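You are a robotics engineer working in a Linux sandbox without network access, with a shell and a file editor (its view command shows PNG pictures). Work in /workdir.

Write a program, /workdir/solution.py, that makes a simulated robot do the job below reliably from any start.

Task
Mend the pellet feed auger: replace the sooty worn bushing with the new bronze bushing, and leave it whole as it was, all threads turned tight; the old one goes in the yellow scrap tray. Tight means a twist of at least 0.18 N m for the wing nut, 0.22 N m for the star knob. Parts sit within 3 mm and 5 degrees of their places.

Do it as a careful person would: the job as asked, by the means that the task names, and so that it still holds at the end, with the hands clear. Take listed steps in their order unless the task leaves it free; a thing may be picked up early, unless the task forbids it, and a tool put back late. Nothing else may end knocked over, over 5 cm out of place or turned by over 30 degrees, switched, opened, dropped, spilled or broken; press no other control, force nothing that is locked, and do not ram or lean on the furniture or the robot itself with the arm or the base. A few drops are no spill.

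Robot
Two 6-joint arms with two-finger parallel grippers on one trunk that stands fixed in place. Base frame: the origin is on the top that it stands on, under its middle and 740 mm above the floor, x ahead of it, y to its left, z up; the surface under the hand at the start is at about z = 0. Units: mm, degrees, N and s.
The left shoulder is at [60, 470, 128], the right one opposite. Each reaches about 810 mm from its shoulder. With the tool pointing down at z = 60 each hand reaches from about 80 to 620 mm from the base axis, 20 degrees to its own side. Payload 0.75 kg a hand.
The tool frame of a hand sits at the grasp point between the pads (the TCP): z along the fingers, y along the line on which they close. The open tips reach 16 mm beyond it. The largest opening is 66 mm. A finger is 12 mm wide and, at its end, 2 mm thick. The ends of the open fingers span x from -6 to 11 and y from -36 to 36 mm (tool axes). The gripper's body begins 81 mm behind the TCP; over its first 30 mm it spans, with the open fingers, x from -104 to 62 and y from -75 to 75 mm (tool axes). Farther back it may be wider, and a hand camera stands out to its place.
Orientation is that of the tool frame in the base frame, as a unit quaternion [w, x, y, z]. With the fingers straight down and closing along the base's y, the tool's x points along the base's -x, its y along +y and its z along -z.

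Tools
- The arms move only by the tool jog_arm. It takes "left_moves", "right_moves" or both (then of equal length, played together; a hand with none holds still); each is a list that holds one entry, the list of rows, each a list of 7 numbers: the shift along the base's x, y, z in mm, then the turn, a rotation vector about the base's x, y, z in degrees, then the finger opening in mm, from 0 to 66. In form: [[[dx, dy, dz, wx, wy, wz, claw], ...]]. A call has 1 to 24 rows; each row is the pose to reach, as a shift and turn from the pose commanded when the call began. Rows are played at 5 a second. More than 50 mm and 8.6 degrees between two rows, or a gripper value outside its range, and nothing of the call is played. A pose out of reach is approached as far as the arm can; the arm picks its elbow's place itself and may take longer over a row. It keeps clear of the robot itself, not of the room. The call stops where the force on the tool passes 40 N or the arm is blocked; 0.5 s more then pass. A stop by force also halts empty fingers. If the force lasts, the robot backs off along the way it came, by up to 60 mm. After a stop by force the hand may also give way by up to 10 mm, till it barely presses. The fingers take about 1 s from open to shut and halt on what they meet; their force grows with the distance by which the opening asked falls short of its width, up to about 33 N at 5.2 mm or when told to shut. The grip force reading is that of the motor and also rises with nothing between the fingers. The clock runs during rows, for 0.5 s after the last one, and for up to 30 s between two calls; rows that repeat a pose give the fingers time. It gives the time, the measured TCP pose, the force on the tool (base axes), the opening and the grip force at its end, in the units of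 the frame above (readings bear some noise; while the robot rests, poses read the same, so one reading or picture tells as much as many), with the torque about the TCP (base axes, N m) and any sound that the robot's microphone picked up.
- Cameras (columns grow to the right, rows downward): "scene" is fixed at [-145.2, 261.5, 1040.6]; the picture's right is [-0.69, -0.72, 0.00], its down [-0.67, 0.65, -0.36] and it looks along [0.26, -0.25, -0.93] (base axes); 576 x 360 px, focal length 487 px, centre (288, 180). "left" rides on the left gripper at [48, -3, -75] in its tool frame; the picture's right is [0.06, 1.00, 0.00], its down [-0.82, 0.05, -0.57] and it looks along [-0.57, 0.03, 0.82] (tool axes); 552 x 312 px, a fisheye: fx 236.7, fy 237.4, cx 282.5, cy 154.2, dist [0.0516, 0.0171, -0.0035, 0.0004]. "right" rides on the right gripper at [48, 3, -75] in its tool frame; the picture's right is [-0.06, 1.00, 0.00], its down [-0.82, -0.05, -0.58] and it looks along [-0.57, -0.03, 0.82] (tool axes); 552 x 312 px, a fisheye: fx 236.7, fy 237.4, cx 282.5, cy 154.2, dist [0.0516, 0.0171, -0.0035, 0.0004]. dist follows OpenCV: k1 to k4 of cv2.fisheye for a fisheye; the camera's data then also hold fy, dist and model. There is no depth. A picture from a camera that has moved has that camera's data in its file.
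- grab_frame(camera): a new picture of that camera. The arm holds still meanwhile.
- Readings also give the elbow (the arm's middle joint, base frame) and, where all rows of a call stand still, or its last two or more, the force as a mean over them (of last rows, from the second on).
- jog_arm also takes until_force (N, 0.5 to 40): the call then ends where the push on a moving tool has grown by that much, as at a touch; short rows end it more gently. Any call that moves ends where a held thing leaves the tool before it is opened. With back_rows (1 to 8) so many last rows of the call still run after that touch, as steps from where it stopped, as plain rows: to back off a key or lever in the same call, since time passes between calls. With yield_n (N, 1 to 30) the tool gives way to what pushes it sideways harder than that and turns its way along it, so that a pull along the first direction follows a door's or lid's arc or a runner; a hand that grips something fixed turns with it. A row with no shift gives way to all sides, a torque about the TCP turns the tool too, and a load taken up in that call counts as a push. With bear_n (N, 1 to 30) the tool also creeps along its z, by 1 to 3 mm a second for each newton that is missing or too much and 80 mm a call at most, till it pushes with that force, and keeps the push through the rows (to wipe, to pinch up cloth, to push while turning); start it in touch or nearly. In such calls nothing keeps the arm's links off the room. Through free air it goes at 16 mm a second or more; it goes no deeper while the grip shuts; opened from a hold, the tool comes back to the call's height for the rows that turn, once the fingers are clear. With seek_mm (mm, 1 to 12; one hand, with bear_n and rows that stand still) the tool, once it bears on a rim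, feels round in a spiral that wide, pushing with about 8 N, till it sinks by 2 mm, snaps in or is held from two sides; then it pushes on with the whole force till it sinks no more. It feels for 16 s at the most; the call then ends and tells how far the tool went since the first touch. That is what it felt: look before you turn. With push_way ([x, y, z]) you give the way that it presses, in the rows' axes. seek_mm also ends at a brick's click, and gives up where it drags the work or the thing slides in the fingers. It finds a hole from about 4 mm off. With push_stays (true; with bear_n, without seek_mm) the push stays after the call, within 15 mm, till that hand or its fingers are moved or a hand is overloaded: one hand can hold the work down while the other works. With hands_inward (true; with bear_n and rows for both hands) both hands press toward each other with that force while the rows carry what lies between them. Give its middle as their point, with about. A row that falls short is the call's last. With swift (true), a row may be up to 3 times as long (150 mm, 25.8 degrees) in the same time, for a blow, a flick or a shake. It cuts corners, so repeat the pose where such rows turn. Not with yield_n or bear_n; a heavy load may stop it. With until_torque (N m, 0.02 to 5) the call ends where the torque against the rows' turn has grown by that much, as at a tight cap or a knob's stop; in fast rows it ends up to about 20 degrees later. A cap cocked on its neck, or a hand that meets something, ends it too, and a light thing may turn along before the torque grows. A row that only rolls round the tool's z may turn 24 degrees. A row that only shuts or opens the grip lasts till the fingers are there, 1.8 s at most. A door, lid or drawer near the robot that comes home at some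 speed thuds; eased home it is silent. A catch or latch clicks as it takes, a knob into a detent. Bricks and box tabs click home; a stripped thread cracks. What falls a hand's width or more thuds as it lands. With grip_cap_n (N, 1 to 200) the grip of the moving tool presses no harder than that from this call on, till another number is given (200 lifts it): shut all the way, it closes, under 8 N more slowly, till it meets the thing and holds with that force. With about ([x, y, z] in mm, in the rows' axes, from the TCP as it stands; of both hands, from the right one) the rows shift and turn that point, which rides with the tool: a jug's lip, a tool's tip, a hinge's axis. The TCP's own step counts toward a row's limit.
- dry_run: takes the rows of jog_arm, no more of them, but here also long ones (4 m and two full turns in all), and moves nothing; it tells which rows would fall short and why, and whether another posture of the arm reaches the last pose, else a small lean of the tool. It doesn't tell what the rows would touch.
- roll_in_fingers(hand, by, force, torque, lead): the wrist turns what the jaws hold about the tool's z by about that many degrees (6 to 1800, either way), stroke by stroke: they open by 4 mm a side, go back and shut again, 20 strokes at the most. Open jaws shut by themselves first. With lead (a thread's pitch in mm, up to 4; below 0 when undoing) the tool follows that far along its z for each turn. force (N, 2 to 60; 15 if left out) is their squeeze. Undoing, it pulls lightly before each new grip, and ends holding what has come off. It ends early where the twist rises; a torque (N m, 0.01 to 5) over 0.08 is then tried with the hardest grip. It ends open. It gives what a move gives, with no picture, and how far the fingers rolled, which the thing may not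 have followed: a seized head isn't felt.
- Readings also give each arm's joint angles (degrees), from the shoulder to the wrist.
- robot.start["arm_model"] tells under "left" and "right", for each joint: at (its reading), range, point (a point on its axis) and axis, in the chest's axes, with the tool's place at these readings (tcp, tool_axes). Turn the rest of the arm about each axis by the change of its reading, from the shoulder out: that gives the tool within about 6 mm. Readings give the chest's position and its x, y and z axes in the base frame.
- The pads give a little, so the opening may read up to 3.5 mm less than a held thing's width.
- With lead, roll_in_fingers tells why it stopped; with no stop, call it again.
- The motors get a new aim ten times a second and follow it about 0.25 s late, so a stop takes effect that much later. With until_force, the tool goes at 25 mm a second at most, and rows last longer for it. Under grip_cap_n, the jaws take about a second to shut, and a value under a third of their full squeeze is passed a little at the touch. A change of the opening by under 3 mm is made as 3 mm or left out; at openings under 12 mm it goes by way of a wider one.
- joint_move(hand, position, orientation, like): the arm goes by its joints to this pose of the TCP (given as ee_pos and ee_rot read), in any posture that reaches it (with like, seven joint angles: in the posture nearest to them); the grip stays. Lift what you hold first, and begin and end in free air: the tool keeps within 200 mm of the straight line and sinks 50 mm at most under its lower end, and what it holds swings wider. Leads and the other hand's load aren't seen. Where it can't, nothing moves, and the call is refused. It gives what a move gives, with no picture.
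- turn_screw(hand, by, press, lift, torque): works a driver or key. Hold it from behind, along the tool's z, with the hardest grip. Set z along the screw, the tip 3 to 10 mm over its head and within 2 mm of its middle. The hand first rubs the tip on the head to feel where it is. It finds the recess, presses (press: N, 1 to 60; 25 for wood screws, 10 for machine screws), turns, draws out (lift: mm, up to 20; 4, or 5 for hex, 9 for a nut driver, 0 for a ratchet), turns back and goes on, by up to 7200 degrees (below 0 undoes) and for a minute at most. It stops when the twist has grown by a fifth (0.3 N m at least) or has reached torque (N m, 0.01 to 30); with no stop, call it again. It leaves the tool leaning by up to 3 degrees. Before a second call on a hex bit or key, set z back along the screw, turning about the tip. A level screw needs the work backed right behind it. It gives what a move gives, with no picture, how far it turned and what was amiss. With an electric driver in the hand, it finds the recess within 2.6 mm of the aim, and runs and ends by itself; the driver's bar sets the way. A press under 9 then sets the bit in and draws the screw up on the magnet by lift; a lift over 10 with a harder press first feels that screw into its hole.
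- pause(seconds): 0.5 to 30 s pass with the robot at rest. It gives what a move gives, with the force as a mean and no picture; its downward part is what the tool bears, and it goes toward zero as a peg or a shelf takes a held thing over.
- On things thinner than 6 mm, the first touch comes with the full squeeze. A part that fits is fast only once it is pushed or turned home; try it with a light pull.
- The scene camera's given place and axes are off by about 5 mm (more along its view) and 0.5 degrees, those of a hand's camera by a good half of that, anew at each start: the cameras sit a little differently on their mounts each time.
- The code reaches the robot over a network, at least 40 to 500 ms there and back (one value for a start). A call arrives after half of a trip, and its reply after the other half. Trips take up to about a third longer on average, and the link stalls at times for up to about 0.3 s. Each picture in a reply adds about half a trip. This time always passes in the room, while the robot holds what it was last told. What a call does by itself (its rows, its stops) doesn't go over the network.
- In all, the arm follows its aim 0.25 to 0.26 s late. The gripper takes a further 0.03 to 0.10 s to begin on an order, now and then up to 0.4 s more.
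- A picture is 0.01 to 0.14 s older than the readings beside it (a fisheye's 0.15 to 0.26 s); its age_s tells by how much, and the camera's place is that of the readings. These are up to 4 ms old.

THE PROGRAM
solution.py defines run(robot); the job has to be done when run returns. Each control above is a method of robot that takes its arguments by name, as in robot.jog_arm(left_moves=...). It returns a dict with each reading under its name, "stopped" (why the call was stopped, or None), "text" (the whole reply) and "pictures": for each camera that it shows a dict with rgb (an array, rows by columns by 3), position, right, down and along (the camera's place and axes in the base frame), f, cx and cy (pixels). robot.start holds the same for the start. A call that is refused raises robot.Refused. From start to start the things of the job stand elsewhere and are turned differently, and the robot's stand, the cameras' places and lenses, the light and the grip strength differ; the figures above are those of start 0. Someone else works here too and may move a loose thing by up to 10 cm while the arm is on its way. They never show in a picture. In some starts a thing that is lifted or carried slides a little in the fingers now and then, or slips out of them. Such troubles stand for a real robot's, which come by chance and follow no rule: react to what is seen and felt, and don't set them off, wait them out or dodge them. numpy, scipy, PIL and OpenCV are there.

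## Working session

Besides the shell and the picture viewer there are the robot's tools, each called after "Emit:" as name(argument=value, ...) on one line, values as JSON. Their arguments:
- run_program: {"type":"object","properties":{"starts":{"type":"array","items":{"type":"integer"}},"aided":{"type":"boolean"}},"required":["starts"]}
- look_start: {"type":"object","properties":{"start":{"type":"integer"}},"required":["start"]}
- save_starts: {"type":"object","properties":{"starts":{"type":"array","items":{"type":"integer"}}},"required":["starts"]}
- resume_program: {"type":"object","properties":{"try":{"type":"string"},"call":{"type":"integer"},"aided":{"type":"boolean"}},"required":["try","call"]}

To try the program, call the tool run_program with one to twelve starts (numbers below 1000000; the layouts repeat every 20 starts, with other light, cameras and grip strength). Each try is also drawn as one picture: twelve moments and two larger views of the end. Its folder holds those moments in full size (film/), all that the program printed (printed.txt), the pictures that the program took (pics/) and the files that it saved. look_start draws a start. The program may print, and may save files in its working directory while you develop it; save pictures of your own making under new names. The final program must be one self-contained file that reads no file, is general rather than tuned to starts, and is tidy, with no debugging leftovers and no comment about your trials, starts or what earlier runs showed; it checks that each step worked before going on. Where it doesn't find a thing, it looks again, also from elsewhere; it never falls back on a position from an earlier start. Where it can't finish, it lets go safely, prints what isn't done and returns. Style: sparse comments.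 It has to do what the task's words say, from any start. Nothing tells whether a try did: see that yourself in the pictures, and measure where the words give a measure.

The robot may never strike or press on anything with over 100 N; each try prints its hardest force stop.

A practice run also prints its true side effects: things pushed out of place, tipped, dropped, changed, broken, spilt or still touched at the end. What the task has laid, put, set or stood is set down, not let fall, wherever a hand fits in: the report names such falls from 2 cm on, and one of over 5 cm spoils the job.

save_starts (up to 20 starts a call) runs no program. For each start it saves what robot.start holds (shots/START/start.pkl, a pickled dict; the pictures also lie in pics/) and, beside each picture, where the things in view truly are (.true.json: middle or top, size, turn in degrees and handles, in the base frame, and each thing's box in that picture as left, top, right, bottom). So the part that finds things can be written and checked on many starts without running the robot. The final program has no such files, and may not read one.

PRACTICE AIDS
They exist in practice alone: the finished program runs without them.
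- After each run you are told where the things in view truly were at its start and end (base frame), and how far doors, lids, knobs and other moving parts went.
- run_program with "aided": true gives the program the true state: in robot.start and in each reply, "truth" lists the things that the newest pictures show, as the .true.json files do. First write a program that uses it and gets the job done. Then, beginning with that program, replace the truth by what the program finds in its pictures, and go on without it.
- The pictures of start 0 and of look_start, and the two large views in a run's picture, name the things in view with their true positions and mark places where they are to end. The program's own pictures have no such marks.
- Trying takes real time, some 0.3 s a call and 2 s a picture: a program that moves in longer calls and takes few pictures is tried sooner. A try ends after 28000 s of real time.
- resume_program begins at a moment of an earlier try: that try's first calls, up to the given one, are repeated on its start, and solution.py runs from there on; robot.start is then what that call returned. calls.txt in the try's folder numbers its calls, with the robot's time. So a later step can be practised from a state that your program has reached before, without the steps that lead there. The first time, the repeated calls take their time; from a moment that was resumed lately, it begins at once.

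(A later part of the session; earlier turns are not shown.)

```bash
cd /workdir && cat src/70_job.py
```

```text
class Pin:
    """Where a pin may be, beside its supposed place, judged by where a part has passed or caught on it."""

    GRID = np.mgrid[-6:6.1:0.3, -6:6.1:0.3].transpose(1, 2, 0)

    def __init__(self):
        self.chance = (1 + (self.GRID ** 2).sum(2) / 6) ** -2.5

    def note(self, offset, play, passed):
        within = 1 / (1 + (np.linalg.norm(self.GRID - offset, axis=2) / (play + (0.8 if passed else 0.4))) ** 6)
        self.chance *= 0.03 + within if passed else 1 - 0.9 * within

    def likeliest(self):
        return self.GRID.reshape(-1, 2)[cv2.GaussianBlur(self.chance, (0, 0), 2).argmax()]


class Job(Bench):
    """The steps of the repair. Each goes on from however the things then are, so it can be tried again."""

    TIGHT = 0.55  # read at the wrist, whose own friction is in it
    SPACING = 15  # the least that is left around a part on the table

    def steps(self):
        stack = [self.plate, *self.nuts, self.gear, self.knob]
        return [("find the auger, the tray and the new bushing", self.prepare, ()),
                *((f"take off the {part.name}", self.take_off, (part,)) for part in stack[::-1]),
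                ("put the worn bushing in the tray", self.scrap, ()),
                *((f"fit the {part.name}", self.fit, (part,)) for part in (self.new, *stack)),
                ("clear the hands", self.withdraw, ())]

    def prepare(self):
        """Surveys the table and keeps the best spot for the plate, which needs the most room."""
        self.survey()
        planner, spots = self.planner(self.arm, self.plate, *self.nuts, self.gear, self.knob), self.spots(self.plate)
        hold = planner.hold(PLATE, self.where(self.plate), self.rise(self.plate), spots)
        self.kept = None if hold is None else planner.placing(PLATE, inv(hold), PLATE.grip(self.plate.pose)[2], spots)[1]

    def spots(self, part, tilt=0.0, near=None, avoid=()):
        """Free places on the table for the part, tilted so far, away from the places to avoid and from where others were lost."""
        room, cells = self.table.room(self.things(part)), self.table.cells(20)
        near = self.cal.auger()[:3, 3] + (30, 190 * self.arm.side, 0) if near is None else near
        half, end = (20, 56) if part.kind is PLATE else (part.kind.high[0], 0)
        tall = self.table.obstacles[self.table.obstacles[:, 2] > 160] * (1, 1, 0)
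        cells = cells[room(cells) > half + self.SPACING]
        cells = cells[(np.linalg.norm(cells - near, axis=1) < 260) | (cells.sum(1) % 40 == 0)]
        # A part is easiest to take again far from tall things, from the arms' feet and from the table's ends.
        costs = [norm(p - near) / 120 + (130 - np.linalg.norm(tall - p, axis=1).min(initial=130)) / 30 + max(0, abs(p[1]) - 400) / 40
                 + max(0, 250 - min(norm((p - arm.shoulder)[:2]) for arm in self.arms)) / 30 for p in cells]
        hands = ([hand_pose(p + Z * PADS, heading(p - arm.shoulder)) for p in cells] for arm in self.arms)
        strain = np.minimum(*(arm.strain(arm.postures(np.reshape(poses, (-1, 4, 4)))) for arm, poses in zip(self.arms, hands)))
        costs = np.add(costs, np.clip(8 * (strain - 0.7), 0, 4))
        if self.kept is not None and self.old.pinned and part is not self.plate:
            costs += 0.7 * np.clip(half + 28 - KDTree(carry(self.kept, PLATE.points)).query(cells)[0], 0, 24)
        for place in (*avoid, *part.balked, *(p.last_seen for p in self.parts if p.pose is None and not self.holder(p))):
            costs += 4 * (np.linalg.norm((cells - place)[:, :2], axis=1) < 80)
        poses = np.reshape([upright(p, yaw) for p in cells for yaw in range(0, 360, 30)], (-1, 4, 4))
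        free = room(carry_all(poses, np.outer(np.linspace(-end, end, 5), X))).min(1) - half
        costs = np.repeat(costs, 12) + np.maximum(0, 50 - free) / 12 + np.maximum(0, 25 - free) / 5
        best = [i for i in np.argsort(costs) if free[i] > self.SPACING]
        return Places(costs[best], poses[best] @ part.kind.laid(tilt), self.HOVER)

    def seats(self, part):
        seat, rise = self.cal.auger() @ part.seat, part.top + 12 - part.seat[2, 3]
        turns = np.arange(0, 360, 180 if part.kind is PLATE else 15)
        return Places(3.0 * (part.kind in (GEAR, PLATE)) * (turns > 0), np.array([rolled(seat, turn) for turn in turns]), max(self.HOVER, rise))

    def in_tray(self):
        poses = np.array([upright((x, y, TRAY_FLOOR), yaw) for x in range(-36, 37, 12) for y in range(-20, 21, 10) for yaw in range(0, 360, 15)])
        return Places(np.linalg.norm(poses[:, :2, 3], axis=1) / 40, self.tray @ poses @ BUSHING.laid(self.old.tilt()), self.HOVER + 10)

    def rise(self, part):
        """How far a part must rise to be clear of its pin or of the things around it."""
        return max(self.HOVER, part.top + 10 - part.pose[2, 3]) if part.pinned else self.HOVER

    def hold(self, arm, part, places):
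        return self.planner(arm, part).hold(part.kind, self.where(part), self.rise(part), places)

    def relax(self):
        """Gives the plans of this step some leeway; tells whether they had none yet."""
        strict = [arm for arm in self.arms if not arm.lenient]
        for arm in strict:
            arm.shunned, arm.lenient = [], True
        return bool(strict)

    def close_on(self, arm, part):
        """Shuts the fingers on the part; tells whether they have it."""
        arm.grip(0)
        return abs(arm.opening - part.kind.grip(part.pose)[1]) < 5

    def take(self, arm, part, places):
        """Grips the part so that it can go to one of the places; gives its pose in the hand."""
        self.use(arm)
        kind = part.kind
        for _ in range(3):
            source, hold, rise = self.where(part), self.hold(arm, part, places), self.rise(part)
            if hold is None:
                self.relax()
                raise Trouble(f"no way to grip the {part.name}")
            self.go(arm, raised(source @ hold, rise), kind.grip(source)[2])
            if rise > self.HOVER + 5:
                arm.move(raised(source @ hold, self.HOVER))
            seen = self.see_part(arm, part)
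            if not seen and not part.pinned:
                part.lose(source)
                raise Trouble(f"the {part.name} is not where it was")
            moved = gap(self.where(part), source)
            if kind.period == 15 and part.tilt() < 30:
                hold = rolled(np.eye(4), -moved[5]) @ hold
            elif abs(moved[5]) > 12 or norm(moved[:2]) > 15:
                continue
            break
        goal = self.where(part) @ hold
        if norm(moved[:2]) > 2.5:
            arm.move(raised(goal, self.HOVER - 8))
        arm.approach(goal)
        if not self.close_on(arm, part):
            if not (seen and part.pinned):
                part.lose(source)
            raise Trouble(f"the fingers missed the {part.name}")
        grasp = inv(arm.tool) @ self.where(part)
        grasp[1, 3] = -grasp[1, 2] * kind.grip(part.pose)[0]
        return grasp

    def pick(self, arm, part, places):
        self.lift(arm, part, self.take(arm, part, places))

    def lift(self, arm, part, grasp):
        rise = self.rise(part)
        arm.take_up(part, grasp)
        arm.move(raised(arm.tool, rise), 8)
        self.check_load(arm)
        self.see_load(arm)

    def hover(self, arm, places):
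        """Takes the held part to just above the best of the places, which it gives."""
        place = self.planner(arm).place_for_load(places)
        if place is None:
            raise Trouble(f"no place for the {arm.load.name}")
        self.go(arm, raised(place @ inv(arm.grasp), places.rise))
        return place

    def set_down(self, arm, places):
        part, place = arm.load, self.hover(arm, places)
        self.see_load(arm)
        goal = place @ inv(arm.grasp)
        arm.move(raised(goal, 7), 8)
        for depth in (2, 4.5, 7, 9.5):
            self.check_load(arm)
            if arm.adrift:
                break
            arm.move(raised(goal, -depth), 3)
            if arm.tool[2, 3] - goal[2, 3] + depth > 1.5:
                break
        self.check_load(arm)
        off = gap(arm.tool @ arm.grasp, place)
        if off[2] > min(8 + 4 * len(part.balked), 18):
            part.balked.append(place[:3, 3])
            raise Trouble(f"the {part.name} does not get down to its spot")
        place = nudge(place, off * (1, 1, 0, 0, 0, 1))
        place = upright(place[:3, 3] * (1, 1, 0), yaw_of(place)) if 1 < tilt_of(place) < 30 else place
        arm.load, part.pose, part.balked = None, place, []
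        self.let_go(arm)
        if not self.see_part(arm, part):
            part.lose(place)
            raise Trouble(f"the {part.name} does not stand where it was put")

    def let_go(self, arm):
        arm.release()
        arm.move(raised(arm.tool, self.HOVER), 10)

    def relay(self, part, places, arms):
        """An arm and spots to which it can take the part as it lies, so that one of the arms gets it to the places."""
        spots = self.spots(part, part.tilt(), MIDDLE)
        middles = carry_all(spots.poses, [Z * part.kind.grip(part.pose)[0]])[:, 0]
        carriers = [arm for arm in self.arms if self.hold(arm, part, spots) is not None]
        for second in arms if carriers else ():
            planner, untried, good = self.planner(second, part), np.ones(len(middles), bool), []
            while untried.any() and len(good) < 24:
                distance = np.linalg.norm(middles - middles[untried.argmax()], axis=1)
                untried &= distance > 45
                here = np.flatnonzero(distance < 1)
                if part.kind.period == 15 and part.tilt() % 179 < 1:
                    good += list(here) * (planner.hold(part.kind, spots.poses[here[0]], spots.rise, places) is not None)
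                else:
                    good += [i for i in here if planner.hold(part.kind, spots.poses[i], spots.rise, places) is not None]
            good = Places(spots.costs[good], spots.poses[good], spots.rise)
            for first in carriers:
                if self.hold(first, part, good) is not None:
                    return first, good
        return None, None

    def rough_way(self, part):
        """An arm, an opening and two poses of its hand: one that gets at the part as it lies, one that sets it on a free spot."""
        ground = upright((*part.kind.middle(part.pose)[:2], max(part.kind.floor(part.pose), 0)), yaw_of(part.pose))
        spots, holds = self.spots(part, 0, MIDDLE, [ground[:3, 3]]), list(part.kind.rough_holds(part.pose))
        offsets = (self.table.obstacles - ground[:3, 3]) * (1, 1, 0)
        away = np.exp(-np.linalg.norm(offsets, axis=1) / 40) @ offsets
        # The charted obstacles are drawn too large, so a part at their foot may have some of that margin.
        for margin, arm in itertools.product((0, 15, 30, 45, 60), self.arms):
            planner = Planner(arm, np.vstack([self.things(part), FIXTURES, self.table.obstacles + margin * away / norm(away)]))
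            options = [(cost, opening, hands[i]) for opening, hands, costs in holds
                       for cost, i in planner.cheapest(hands, costs, (opening, self.HOVER, False), most=len(hands))]
            for _, opening, hand in sorted(options, key=lambda option: option[0]):
                ends = spots.poses @ inv(ground) @ hand
                for _, k in planner.cheapest(ends, spots.costs, (opening, self.HOVER, False)):
                    return arm, opening, hand, ends[k]
        part.lose(part.pose)
        raise Trouble(f"no hand can get at the {part.name}")

    def rescue(self, part):
        """Takes a part that allows no proper hold where it lies to a free spot, with any grip at all."""
        source, (arm, opening, hand, end) = part.pose, self.rough_way(part)
        if not arm.calibrated:
            self.use(arm)
            return part.lose(source)
        self.use(arm)
        self.go(arm, raised(hand, self.HOVER), opening)
        part.lose(source)
        arm.approach(hand)
        arm.grip(0)
        part.pose = source
        arm.take_up(part, inv(hand) @ source)
        arm.move(raised(arm.tool, self.HOVER), 8)
        self.check_load(arm)
        self.go(arm, raised(end, self.HOVER))
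        arm.move(end, 5)
        arm.load = None
        part.lose(end)
        self.let_go(arm)

    def uncover(self, part):
        """Shifts the loose parts, the nearest first, till the lost one shows where one of them lay; tells whether it does."""
        loose = [p for p in self.lying() if not p.pinned and p not in (self.old, *part.not_behind)]
        for other in sorted(loose, key=lambda p: norm(p.pose[:3, 3] - part.last_seen)):
            place = other.kind.middle(other.pose) * (1, 1, 0)
            spots = self.spots(other, other.tilt(), avoid=[place])
            self.set_down(self.fetch(other, lambda: spots, self.arms), spots)
            part.not_behind.append(other)
            if self.inspect(part, upright(place)):
                return True
        return False

    def locate(self, part):
        """Finds the part; one that has fallen on top of the auger is brought down to the table."""
        for _ in range(3):
            if not (self.search(part) or self.uncover(part)):
                raise Trouble(f"the {part.name} is not to be found")
            if part.pose is None or part.pinned or part.kind.floor(part.pose) < 40:
                return
            if part.tilt() < 8 and self.hold(self.arm, part, self.spots(part)) is not None:
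                self.pick(self.arm, part, self.spots(part))
                self.put_aside(self.arm)
            else:
                self.rescue(part)
        raise Trouble(f"the {part.name} stays on the auger")

    def fetch(self, part, wanted, arms):
        """Gets the part into one of these arms' hands so that it can go to one of the places wanted(); rights it on the way."""
        self.locate(part)
        if part.pinned and part.kind.pitch:
            self.unscrew(self.arm, part)
        if self.holder(part):
            self.put_aside(self.holder(part))
        for _ in range(8):
            self.locate(part)
            places = wanted()
            goals, hands = places, arms
            if part.tilt() > tilt_of(places.poses[0]) + 30:
                goals, hands = self.spots(part, 90 * (part.tilt() > 105), part.pose[:3, 3]), self.arms
            arm = next((arm for arm in hands if self.hold(arm, part, goals) is not None), None)
            if arm is None:
                arm, goals = self.relay(part, goals, hands)
            if arm is None and self.relax():
                continue
            if arm is None and part.pinned:
                raise Trouble(f"no way to grip the {part.name}")
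            if arm is None:
                self.rescue(part)
                continue
            self.pick(arm, part, goals)
            if goals is places:
                return arm
            self.set_down(arm, goals)
        raise Trouble(f"the {part.name} cannot be set upright")

    def put_aside(self, arm):
        """Sets the held part down, upright if the hand can."""
        part = arm.load
        near = None if arm is self.arm else arm.tool[:3, 3] * (1, 1, 0)
        for tilt in (0, part.tilt(), 10, 20, 35, 90):
            spots = self.spots(part, tilt, near)
            if self.planner(arm).place_for_load(spots) is not None:
                break
        self.set_down(arm, spots)

    def on_thread(self, part, hold, lower=0.8):
        """The pose, before any roll, of a hand that has this hold on a nut or knob; off the seat there is room to grip lower."""
        return raised(self.cal.auger() @ part.seat @ hold, max(0, part.height() - lower))

    def seize(self, arm, part, places, first):
        """Grips a nut or knob on its pin, rolled as near to first as its shape allows; gives the hold and that roll."""
        self.use(arm)
        kind, opening, height, way = part.kind, part.kind.grip(part.pose)[2], part.height(), np.sign(90 - first)
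        hold = self.planner(arm, part).hold(kind, self.cal.auger() @ part.seat, self.HOVER, places, strokes=True)
        if hold is None:
            self.relax()
            raise Trouble(f"no way to turn the {part.name}")

        def roll():
            return first + way * (way * (yaw_of(hold) - yaw_of(part.pose) - first) % kind.period)

        self.go(arm, raised(rolled(self.on_thread(part, hold), roll()), self.HOVER), opening)
        if not self.see_part(arm, part):
            part.lose(self.where(part))
            if not self.on_pin(part):
                raise Trouble(f"the {part.name} is not to be seen")
        part.put_on(part.height() if part.height() > height + 2.5 else height, yaw_of(part.pose))
        goal = raised(rolled(self.on_thread(part, hold), roll()), lean_of(hold) / 10 * abs(np.sin(np.radians(roll()))))
        self.go(arm, raised(goal, self.HOVER - 5), opening)
        arm.approach(goal)
        if not self.close_on(arm, part):
            raise Trouble(f"the fingers missed the {part.name}")
        return hold, roll()

    def regrip(self, arm, part, hold, start, stop):
        """Opens, rolls from start to stop above the part, and shuts again."""
        end, n = self.on_thread(part, hold), max(1, int(np.ceil(abs(stop - start) / 23)))
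        over = [raised(rolled(end, start + (stop - start) * t), hop(lean_of(end), t)) for t in np.arange(n + 1) / n]
        goal = rolled(end, stop)
        arm.follow([arm.tool, arm.tool, *over, raised(goal, 8), goal], [arm.claw] + [STROKE_OPEN] * (n + 4), learn=0.4)
        arm.arrive(goal, 1.5, 1.2)
        if not self.close_on(arm, part):
            raise Trouble(f"the fingers lost the {part.name}")

    def stroke(self, arm, end, start, stop, rise, step, aside=np.eye(4), **options):
        """Rolls the shut hand, which is aside of the pose end, from start to stop while it rises; gives how far it got."""
        n, before = max(1, int(np.ceil(abs(stop - start) / step))), arm.q[5]
        goals = [raised(rolled(end, start + (stop - start) * t), rise * t) @ aside for t in np.arange(1, n + 1) / n]
        stopped = arm.follow(goals, eager=0, **options)["stopped"]
        rolled_by = abs(arm.q[5] - before)
        if not stopped and rolled_by < abs(stop - start) - 45:
            arm.shunned.append(raised(end, self.HOVER))
            raise Trouble("the wrist cannot turn there")
        return rolled_by, stopped

    def comes_off(self, arm):
        """Pulls lightly at the gripped part."""
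        before = arm.tool
        for pull in (5, 8):
            arm.move(raised(before, pull), 3)
            if arm.tool[2, 3] - before[2, 3] > pull / 2 + 1:
                return True
            if arm.tool[2, 3] - before[2, 3] < 1.2:
                break
        arm.move(before, 4, eager=0)
        return False

    def unscrew(self, arm, part):
        """Undoes a nut or knob and lifts it off."""
        kind, part.threaded = part.kind, False
        last_turn = kind.travel - 0.8 * kind.pitch
        if part.height() > last_turn:
            grasp = self.take(arm, part, self.spots(part))
            if self.comes_off(arm):
                return self.lift(arm, part, grasp)
            part.put_on(last_turn, yaw_of(part.pose))
            self.let_go(arm)
        hold, start = self.seize(arm, part, self.spots(part), 183)
        for _ in range(24):
            gain = min(kind.pitch * start / 360, kind.travel - part.height())
            _, stopped = self.stroke(arm, self.on_thread(part, hold), start, 0, gain, 20)
            part.put_on(part.height() + gain, yaw_of(hold))
            if part.height() > last_turn and self.comes_off(arm):
                return self.lift(arm, part, rolled(inv(hold), yaw_of(hold)))
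            if stopped:
                raise Trouble(f"the {part.name} does not turn")
            start = 180
            self.regrip(arm, part, hold, 0, start)
        raise Trouble(f"the {part.name} does not come off")

    def insert(self, arm, part):
        """Lowers the held part onto its pin, trying again nearby where it catches; gives the hand's pose there."""
        kind = part.kind
        seat = self.planner(arm).place_for_load(self.seats(part))
        if seat is None:
            raise Trouble(f"no way to bring the {part.name} to its seat")
        seat, planned, bottom, lift = inv(self.cal.auger()) @ seat, arm.grasp, part.seat[2, 3] + kind.travel, 0.0

        def yaw():
            """A nut or knob that has turned in the fingers goes on turned, as the wrist needs all of its range."""
            return yaw_of(seat) + (kind.pitch > 0) * (yaw_of(inv(planned)) - yaw_of(inv(arm.grasp)))

        def hand(z, offset=(0, 0), twist=0.0):
            return self.cal.auger() @ upright((*(part.seat[:2, 3] + offset), z + lift), yaw() + twist) @ inv(arm.grasp)

        def foot():
            self.check_load(arm)
            return (inv(self.cal.auger()) @ arm.tool @ arm.grasp)[:3, 3] - (*part.seat[:2, 3], lift)

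        def caught(gate):
            return foot()[2] > gate - 2.8

        def stir(gate, twist):
            middle = foot()[:2]
            for lap in np.arange(36, 1081, 36).reshape(3, -1):
                if caught(gate):
                    arm.follow([hand(gate - 5, middle + rot(Z * a)[:2, 0] * (0.6 + a / 360), twist) for a in lap])

        def has_slid():
            nonlocal lift
            before = arm.grasp
            self.see_load(arm)
            slid = norm(gap(arm.grasp, before)[:3]) > 1.2
            lift = 0.0 if slid else lift
            return slid

        self.go(arm, hand(part.top + 12))
        self.see_load(arm, self.see_auger(arm))
        if arm.reach(hand(bottom), spare=0.7) is None:
            raise Trouble(f"the {part.name} is askew in the fingers")
        pin, twist, drift, halts = Pin(), 0.0, np.zeros(2), []
        for gate, play in part.gates:
            for n in range(12):
                offset = pin.likeliest()
                if n and kind is PLATE and gate <= STUD_TOP:
                    twist = (0, 1.2, -1.2, 0, 2.4, -2.4)[n % 6]
                if n or gate == part.top or play < 1:
                    arm.move(hand(gate + 4, offset, twist), 5)
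                    arm.settle(hand(gate + 4, offset, twist), 0.5, 2.0, tries=1 + (gate == part.top))
                    self.check_load(arm)
                arm.move(hand(gate - 5.5, offset - drift, twist), 2.5)
                if caught(gate) and gate < part.top:
                    stir(gate, twist)
                    pin = Pin() if has_slid() else pin
                elif caught(gate):
                    drift = np.clip(drift + 0.7 * (foot()[:2] - offset), -2.5, 2.5)
                    halts.append(foot()[2] - gate)
                pin.note(foot()[:2], play, not caught(gate))
                if not caught(gate):
                    break
                if len(halts) > 1 and min(halts[-2:]) > 0.3 and lift < 4:
                    # Halted above the pin's top, the part hangs lower in the fingers than it seems to.
                    pin, lift, halts = Pin(), lift + min(halts[-2:]) + 1, []
                arm.move(raised(arm.tool, 5), 5)
                pin = Pin() if n % 2 and has_slid() else pin
            else:
                raise Trouble(f"the {part.name} does not go on")
        offset = pin.likeliest()
        arm.move(hand(bottom - 3.5, offset, twist), 3)
        if foot()[2] > bottom + 3 and not (has_slid() and foot()[2] < bottom + 3):
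            raise Trouble(f"the {part.name} does not go down")
        arm.load = None
        part.put_on(kind.travel, yaw())
        return hand(bottom, offset, twist)

    def screw_on(self, arm, part, hold, start, aside=np.eye(4)):
        """Turns a nut or knob until it is tight; the hand has it at the roll start, aside of the hold."""
        kind, roll = part.kind, start
        # The pads of a leaning hand rub up and down on the part, most at the ends of a stroke.
        rub = np.sin(np.radians(lean_of(hold))) * kind.width / 35

        def tight():
            return arm.twist >= self.TIGHT + rub * abs(np.cos(np.radians(roll)))

        for _ in range(20):
            end = raised(self.on_thread(part, hold), -0.5)
            turned, stopped = self.stroke(arm, raised(end, 0 if part.threaded else -2.2), start, 180, -kind.pitch / 2,
                                          8 if part.height() < 1.2 * kind.pitch else 20, aside, until_torque=0.15 + rub)
            roll = start + turned
            if arm.opening < 2:
                raise Trouble(f"the fingers slid off the {part.name}")
            if not part.threaded and norm(gap(arm.tool, rolled(end, roll) @ aside)[:2]) > 3 + kind.pinch / 5:
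                self.stroke(arm, end, roll, 0, 0, 20, aside)
                arm.take_up(part, arm.grasp)
                raise Trouble(f"the {part.name} is cocked on its thread")
            for _ in range(40 if stopped else 0):
                if roll > 176 or tight():
                    break
                before = arm.q[5]
                arm.send([np.r_[0, 0, 0, arm.tool[:3, 2] * 6]])
                roll += abs(arm.q[5] - before)
            part.put_on(part.height() - kind.pitch * (roll - start) / 360, yaw_of(hold) - roll)
            part.threaded = part.height() < kind.travel - 1.4 * kind.pitch
            if tight():
                break
            self.regrip(arm, part, hold, roll, 0)
            start, aside = 0, np.eye(4)
        if not tight() or part.height() > 1.5 * kind.pitch:
            part.threaded = False
            part.put_on(part.height() if tight() else kind.travel, yaw_of(part.pose))
            raise Trouble(f"the {part.name} does not run down its thread")

    def take_off(self, part):
        self.locate(part)
        if part.pinned and part.kind.pitch:
            self.unscrew(self.arm, part)
        elif part.pinned:
            self.pick(self.arm, part, self.spots(part))
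        if self.holder(part):
            self.put_aside(self.holder(part))

    def scrap(self):
        self.locate(self.old)
        if self.old.pose is None or (np.abs(inv(self.tray) @ self.where(self.old))[:3, 3] > (60, 45, 35)).any():
            arm = self.holder(self.old)
            if arm is None or self.planner(arm).place_for_load(self.in_tray()) is None:
                arm = self.fetch(self.old, self.in_tray, self.arms)
            self.hover(arm, self.in_tray())
            self.see_tray(arm)
            self.set_down(arm, self.in_tray())

    def fit(self, part):
        arm, kind = self.arm, part.kind
        if part.threaded:
            self.screw_on(arm, part, *self.seize(arm, part, self.seats(part), -3))
        else:
            top = self.insert(self.fetch(part, lambda: self.seats(part), [arm]), part)
            if kind.pitch:
                aside = pose(p=Z * PADS - carry(arm.grasp, Z * (kind.pinch + lean_of(top) / 15)))
                self.screw_on(arm, part, inv(self.on_thread(part, np.eye(4), 0)) @ top @ inv(aside), 0, aside)
        self.let_go(arm)
        if not kind.pitch and self.see_part(arm, part) and part.height() > 3:
            raise Trouble(f"the {part.name} stands above its seat")
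        self.back_off()

    def back_off(self):
        """Lets go of what is fast, and takes each hand straight up out of the work."""
        for arm in self.arms:
            if not arm.load and arm.claw < 1:
                arm.release()
            planner = self.planner(arm)
            for _ in range(6):
                up = arm.reach(raised(arm.tool, 20), spare=0.4)
                if up is None or planner.room_at(arm.q, arm.opening) > 10:
                    break
                arm.move(raised(arm.tool, 20), 10)
                self.check_load(arm)

    def withdraw(self):
        for arm in self.arms:
            if arm.load:
                self.put_aside(arm)
            self.home(arm)

    def attempt(self, step, arguments=(), tries=12):
        """Runs a step, and again after each mishap; gives the last mishap if it never gets through."""
        trouble = None
        for arm in self.arms:
            arm.shunned, arm.lenient = [], False
        for _ in range(tries):
            try:
                if trouble:
                    self.back_off()
                step(*arguments)
                return None
            except (Trouble, self.robot.Refused, ValueError, cv2.error) as mishap:
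                trouble = mishap
                print(f"Mishap: {mishap}.")
        return trouble
```

```bash
cd /workdir && cat src/80_run.py; wc -l src/*; cat plansim.py
```

```text
def run(robot):
    job = Job(robot)
    steps = job.steps()
    for i, (_, step, arguments) in enumerate(steps):
        trouble = job.attempt(step, arguments)
        if trouble:
            job.attempt(job.back_off, tries=2)
            job.attempt(job.withdraw, tries=3)
            print(f"Giving up, as {trouble}. Not done:", "; ".join(what for what, _, _ in steps[i:]) + ".")
            return
    print("The auger is mended and the worn bushing is in the tray.")
   148 src/10_geom.py
   315 src/20_vision.py
   145 src/30_model.py
   314 src/40_robot.py
   202 src/50_plan.py
   142 src/60_find.py
   340 src/65_bench.py
   561 src/70_job.py
    11 src/80_run.py
  2178 total
# offline check of the planner on surveyed maps
from t5 import *
import time
def desc(W): return '%.0f/%.0f'%(yaw_of(W),np.degrees(np.arcsin(W[2,0]))*-1)+('c%.0f'%np.degrees(np.arcsin(W[2,1])) if abs(W[2,1])>.02 else '')
ST=dict(detours=0)
_d=Planner.detour
def detour(s,*a): ST['detours']+=1;return _d(s,*a)
Planner.detour=detour
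def world(n):
    J=surveyed('03%d_start%d'%(5+(n>89),n))[0] if n<1000 else ck('06[2-9]_start%d'%n,'ck_1');log=[]
    for a in J.arms: a.q=Arm.HOME.copy();a.calibrated=True
    def go(arm,T,op):
        q=arm.reach(T,spare=.4);P=J.planner(arm);legs=P.route(q,op);d=ST.pop('detours');ST['detours']=0
        room=min(P.rooms([arm.q]+sum(legs,[]),op,[])) if legs else -99
        if d or room<4: log.append('[D%d r%.0f]'%(d,room))
        arm.q=q
    def pick(arm,part,places):
        h=J.hold(arm,part,places);assert h is not None;W=J.where(part)@h;log.append(arm.name[0]*(arm is not J.arm)+desc(W)+('a%.0f'%carry(h,Z*12)[0] if part is J.plate else ''))
        go(arm,raised(W,J.rise(part)),part.kind.grip(part.pose)[2]);arm.load,arm.grasp=part,inv(h);arm.opening=part.kind.grip(part.pose)[1]
        part.lifted_at,part.pose,part.pinned=part.tilt(),None,False
    def unscrew(arm,part):
        h=J.planner(arm,part).hold(part.kind,J.where(part),35,J.spots(part),True);W=J.where(part)@h;log.append(desc(W));go(arm,raised(W,35),50);arm.load,arm.grasp=part,inv(upright((0,0,0),-yaw_of(h))@h);arm.opening=part.kind.width
        part.pose,part.pinned=None,False
    def set_down(arm,places):
        T=J.planner(arm).place_for_load(places);W=T@inv(arm.grasp);log.append('>%d,%d;'%(*T[:2,3],) if T[2,3]<50 else ';');go(arm,raised(W,places.rise),arm.opening);arm.load.pose=T;arm.load=None;arm.opening=min(66,arm.opening+14)
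    def fit(part):
        arm=J.fetch(part,lambda:J.seats(part),[J.arm]);set_down(arm,J.seats(part));part.pose=inv(J.cal.auger())@part.pose;part.pinned=True
    J.pick,J.unscrew,J.set_down,J.fit=pick,unscrew,set_down,fit;J.hover=J.see_tray=J.survey=lambda *a:None
    return J,log
if __name__=='__main__':
  for n in map(int,sys.argv[1:]):
    J,log=world(n);t0=time.time()
    for what,step,args in J.steps()[:-1]:
        for a in J.arms: a.lenient=False
        try: step(*args);log.append('L'*J.arm.lenient)
        except Exception as e: log.append('FAIL %s %r'%(what,e));break
    print(n,'%.0fs'%(time.time()-t0),' '.join(filter(None,log)).replace(' >','>').replace(' ;',';'),flush=True)
```

```bash
cd /workdir && ls runs | tail -30; d=$(ls -d runs/067_start2032*); ls $d; cat $d/printed.txt | head -60; wc -l $d/calls.txt; d=$(ls -d runs/067_start2015*); cat $d/printed.txt
```

```text
065_start1160
065_start1172
065_start1180
065_start1192
065_start1212
065_start1232
066_start2000
066_start2001
066_start2002
066_start2003
066_start2004
066_start2005
066_start2006
066_start2007
066_start2008
066_start2009
066_start2010
066_start2011
067_start2012
067_start2013
067_start2014
067_start2015
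067_start2016
067_start2017
067_start2018
067_start2019
067_start2020
067_start2021
067_start2032
067_start2034
calls.txt
film
film.png
pics
printed.txt
solution.py
Mishap: the retainer plate slipped out of the fingers.
Mishap: the second wing nut is not where it was.
Mishap: the fingers missed the second wing nut.
Mishap: the second wing nut slipped out of the fingers.
Mishap: the fingers are held up.
Mishap: the second wing nut cannot be set upright.
Mishap: the second wing nut cannot be set upright.
Mishap: the second wing nut cannot be set upright.
Mishap: the second wing nut cannot be set upright.
Mishap: the fingers are held up.
Mishap: the second wing nut cannot be set upright.
Mishap: the second wing nut cannot be set upright.
Mishap: the second wing nut cannot be set upright.
Giving up, as the second wing nut cannot be set upright. Not done: fit the second wing nut; fit the drive gear; fit the star knob; clear the hands.
2366 runs/067_start2032/calls.txt
Mishap: the new bushing slipped out of the fingers.
Mishap: the retainer plate is not where it was.
Mishap: the fingers are held up.
Mishap: the fingers are held up.
The auger is mended and the worn bushing is in the tray.
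```

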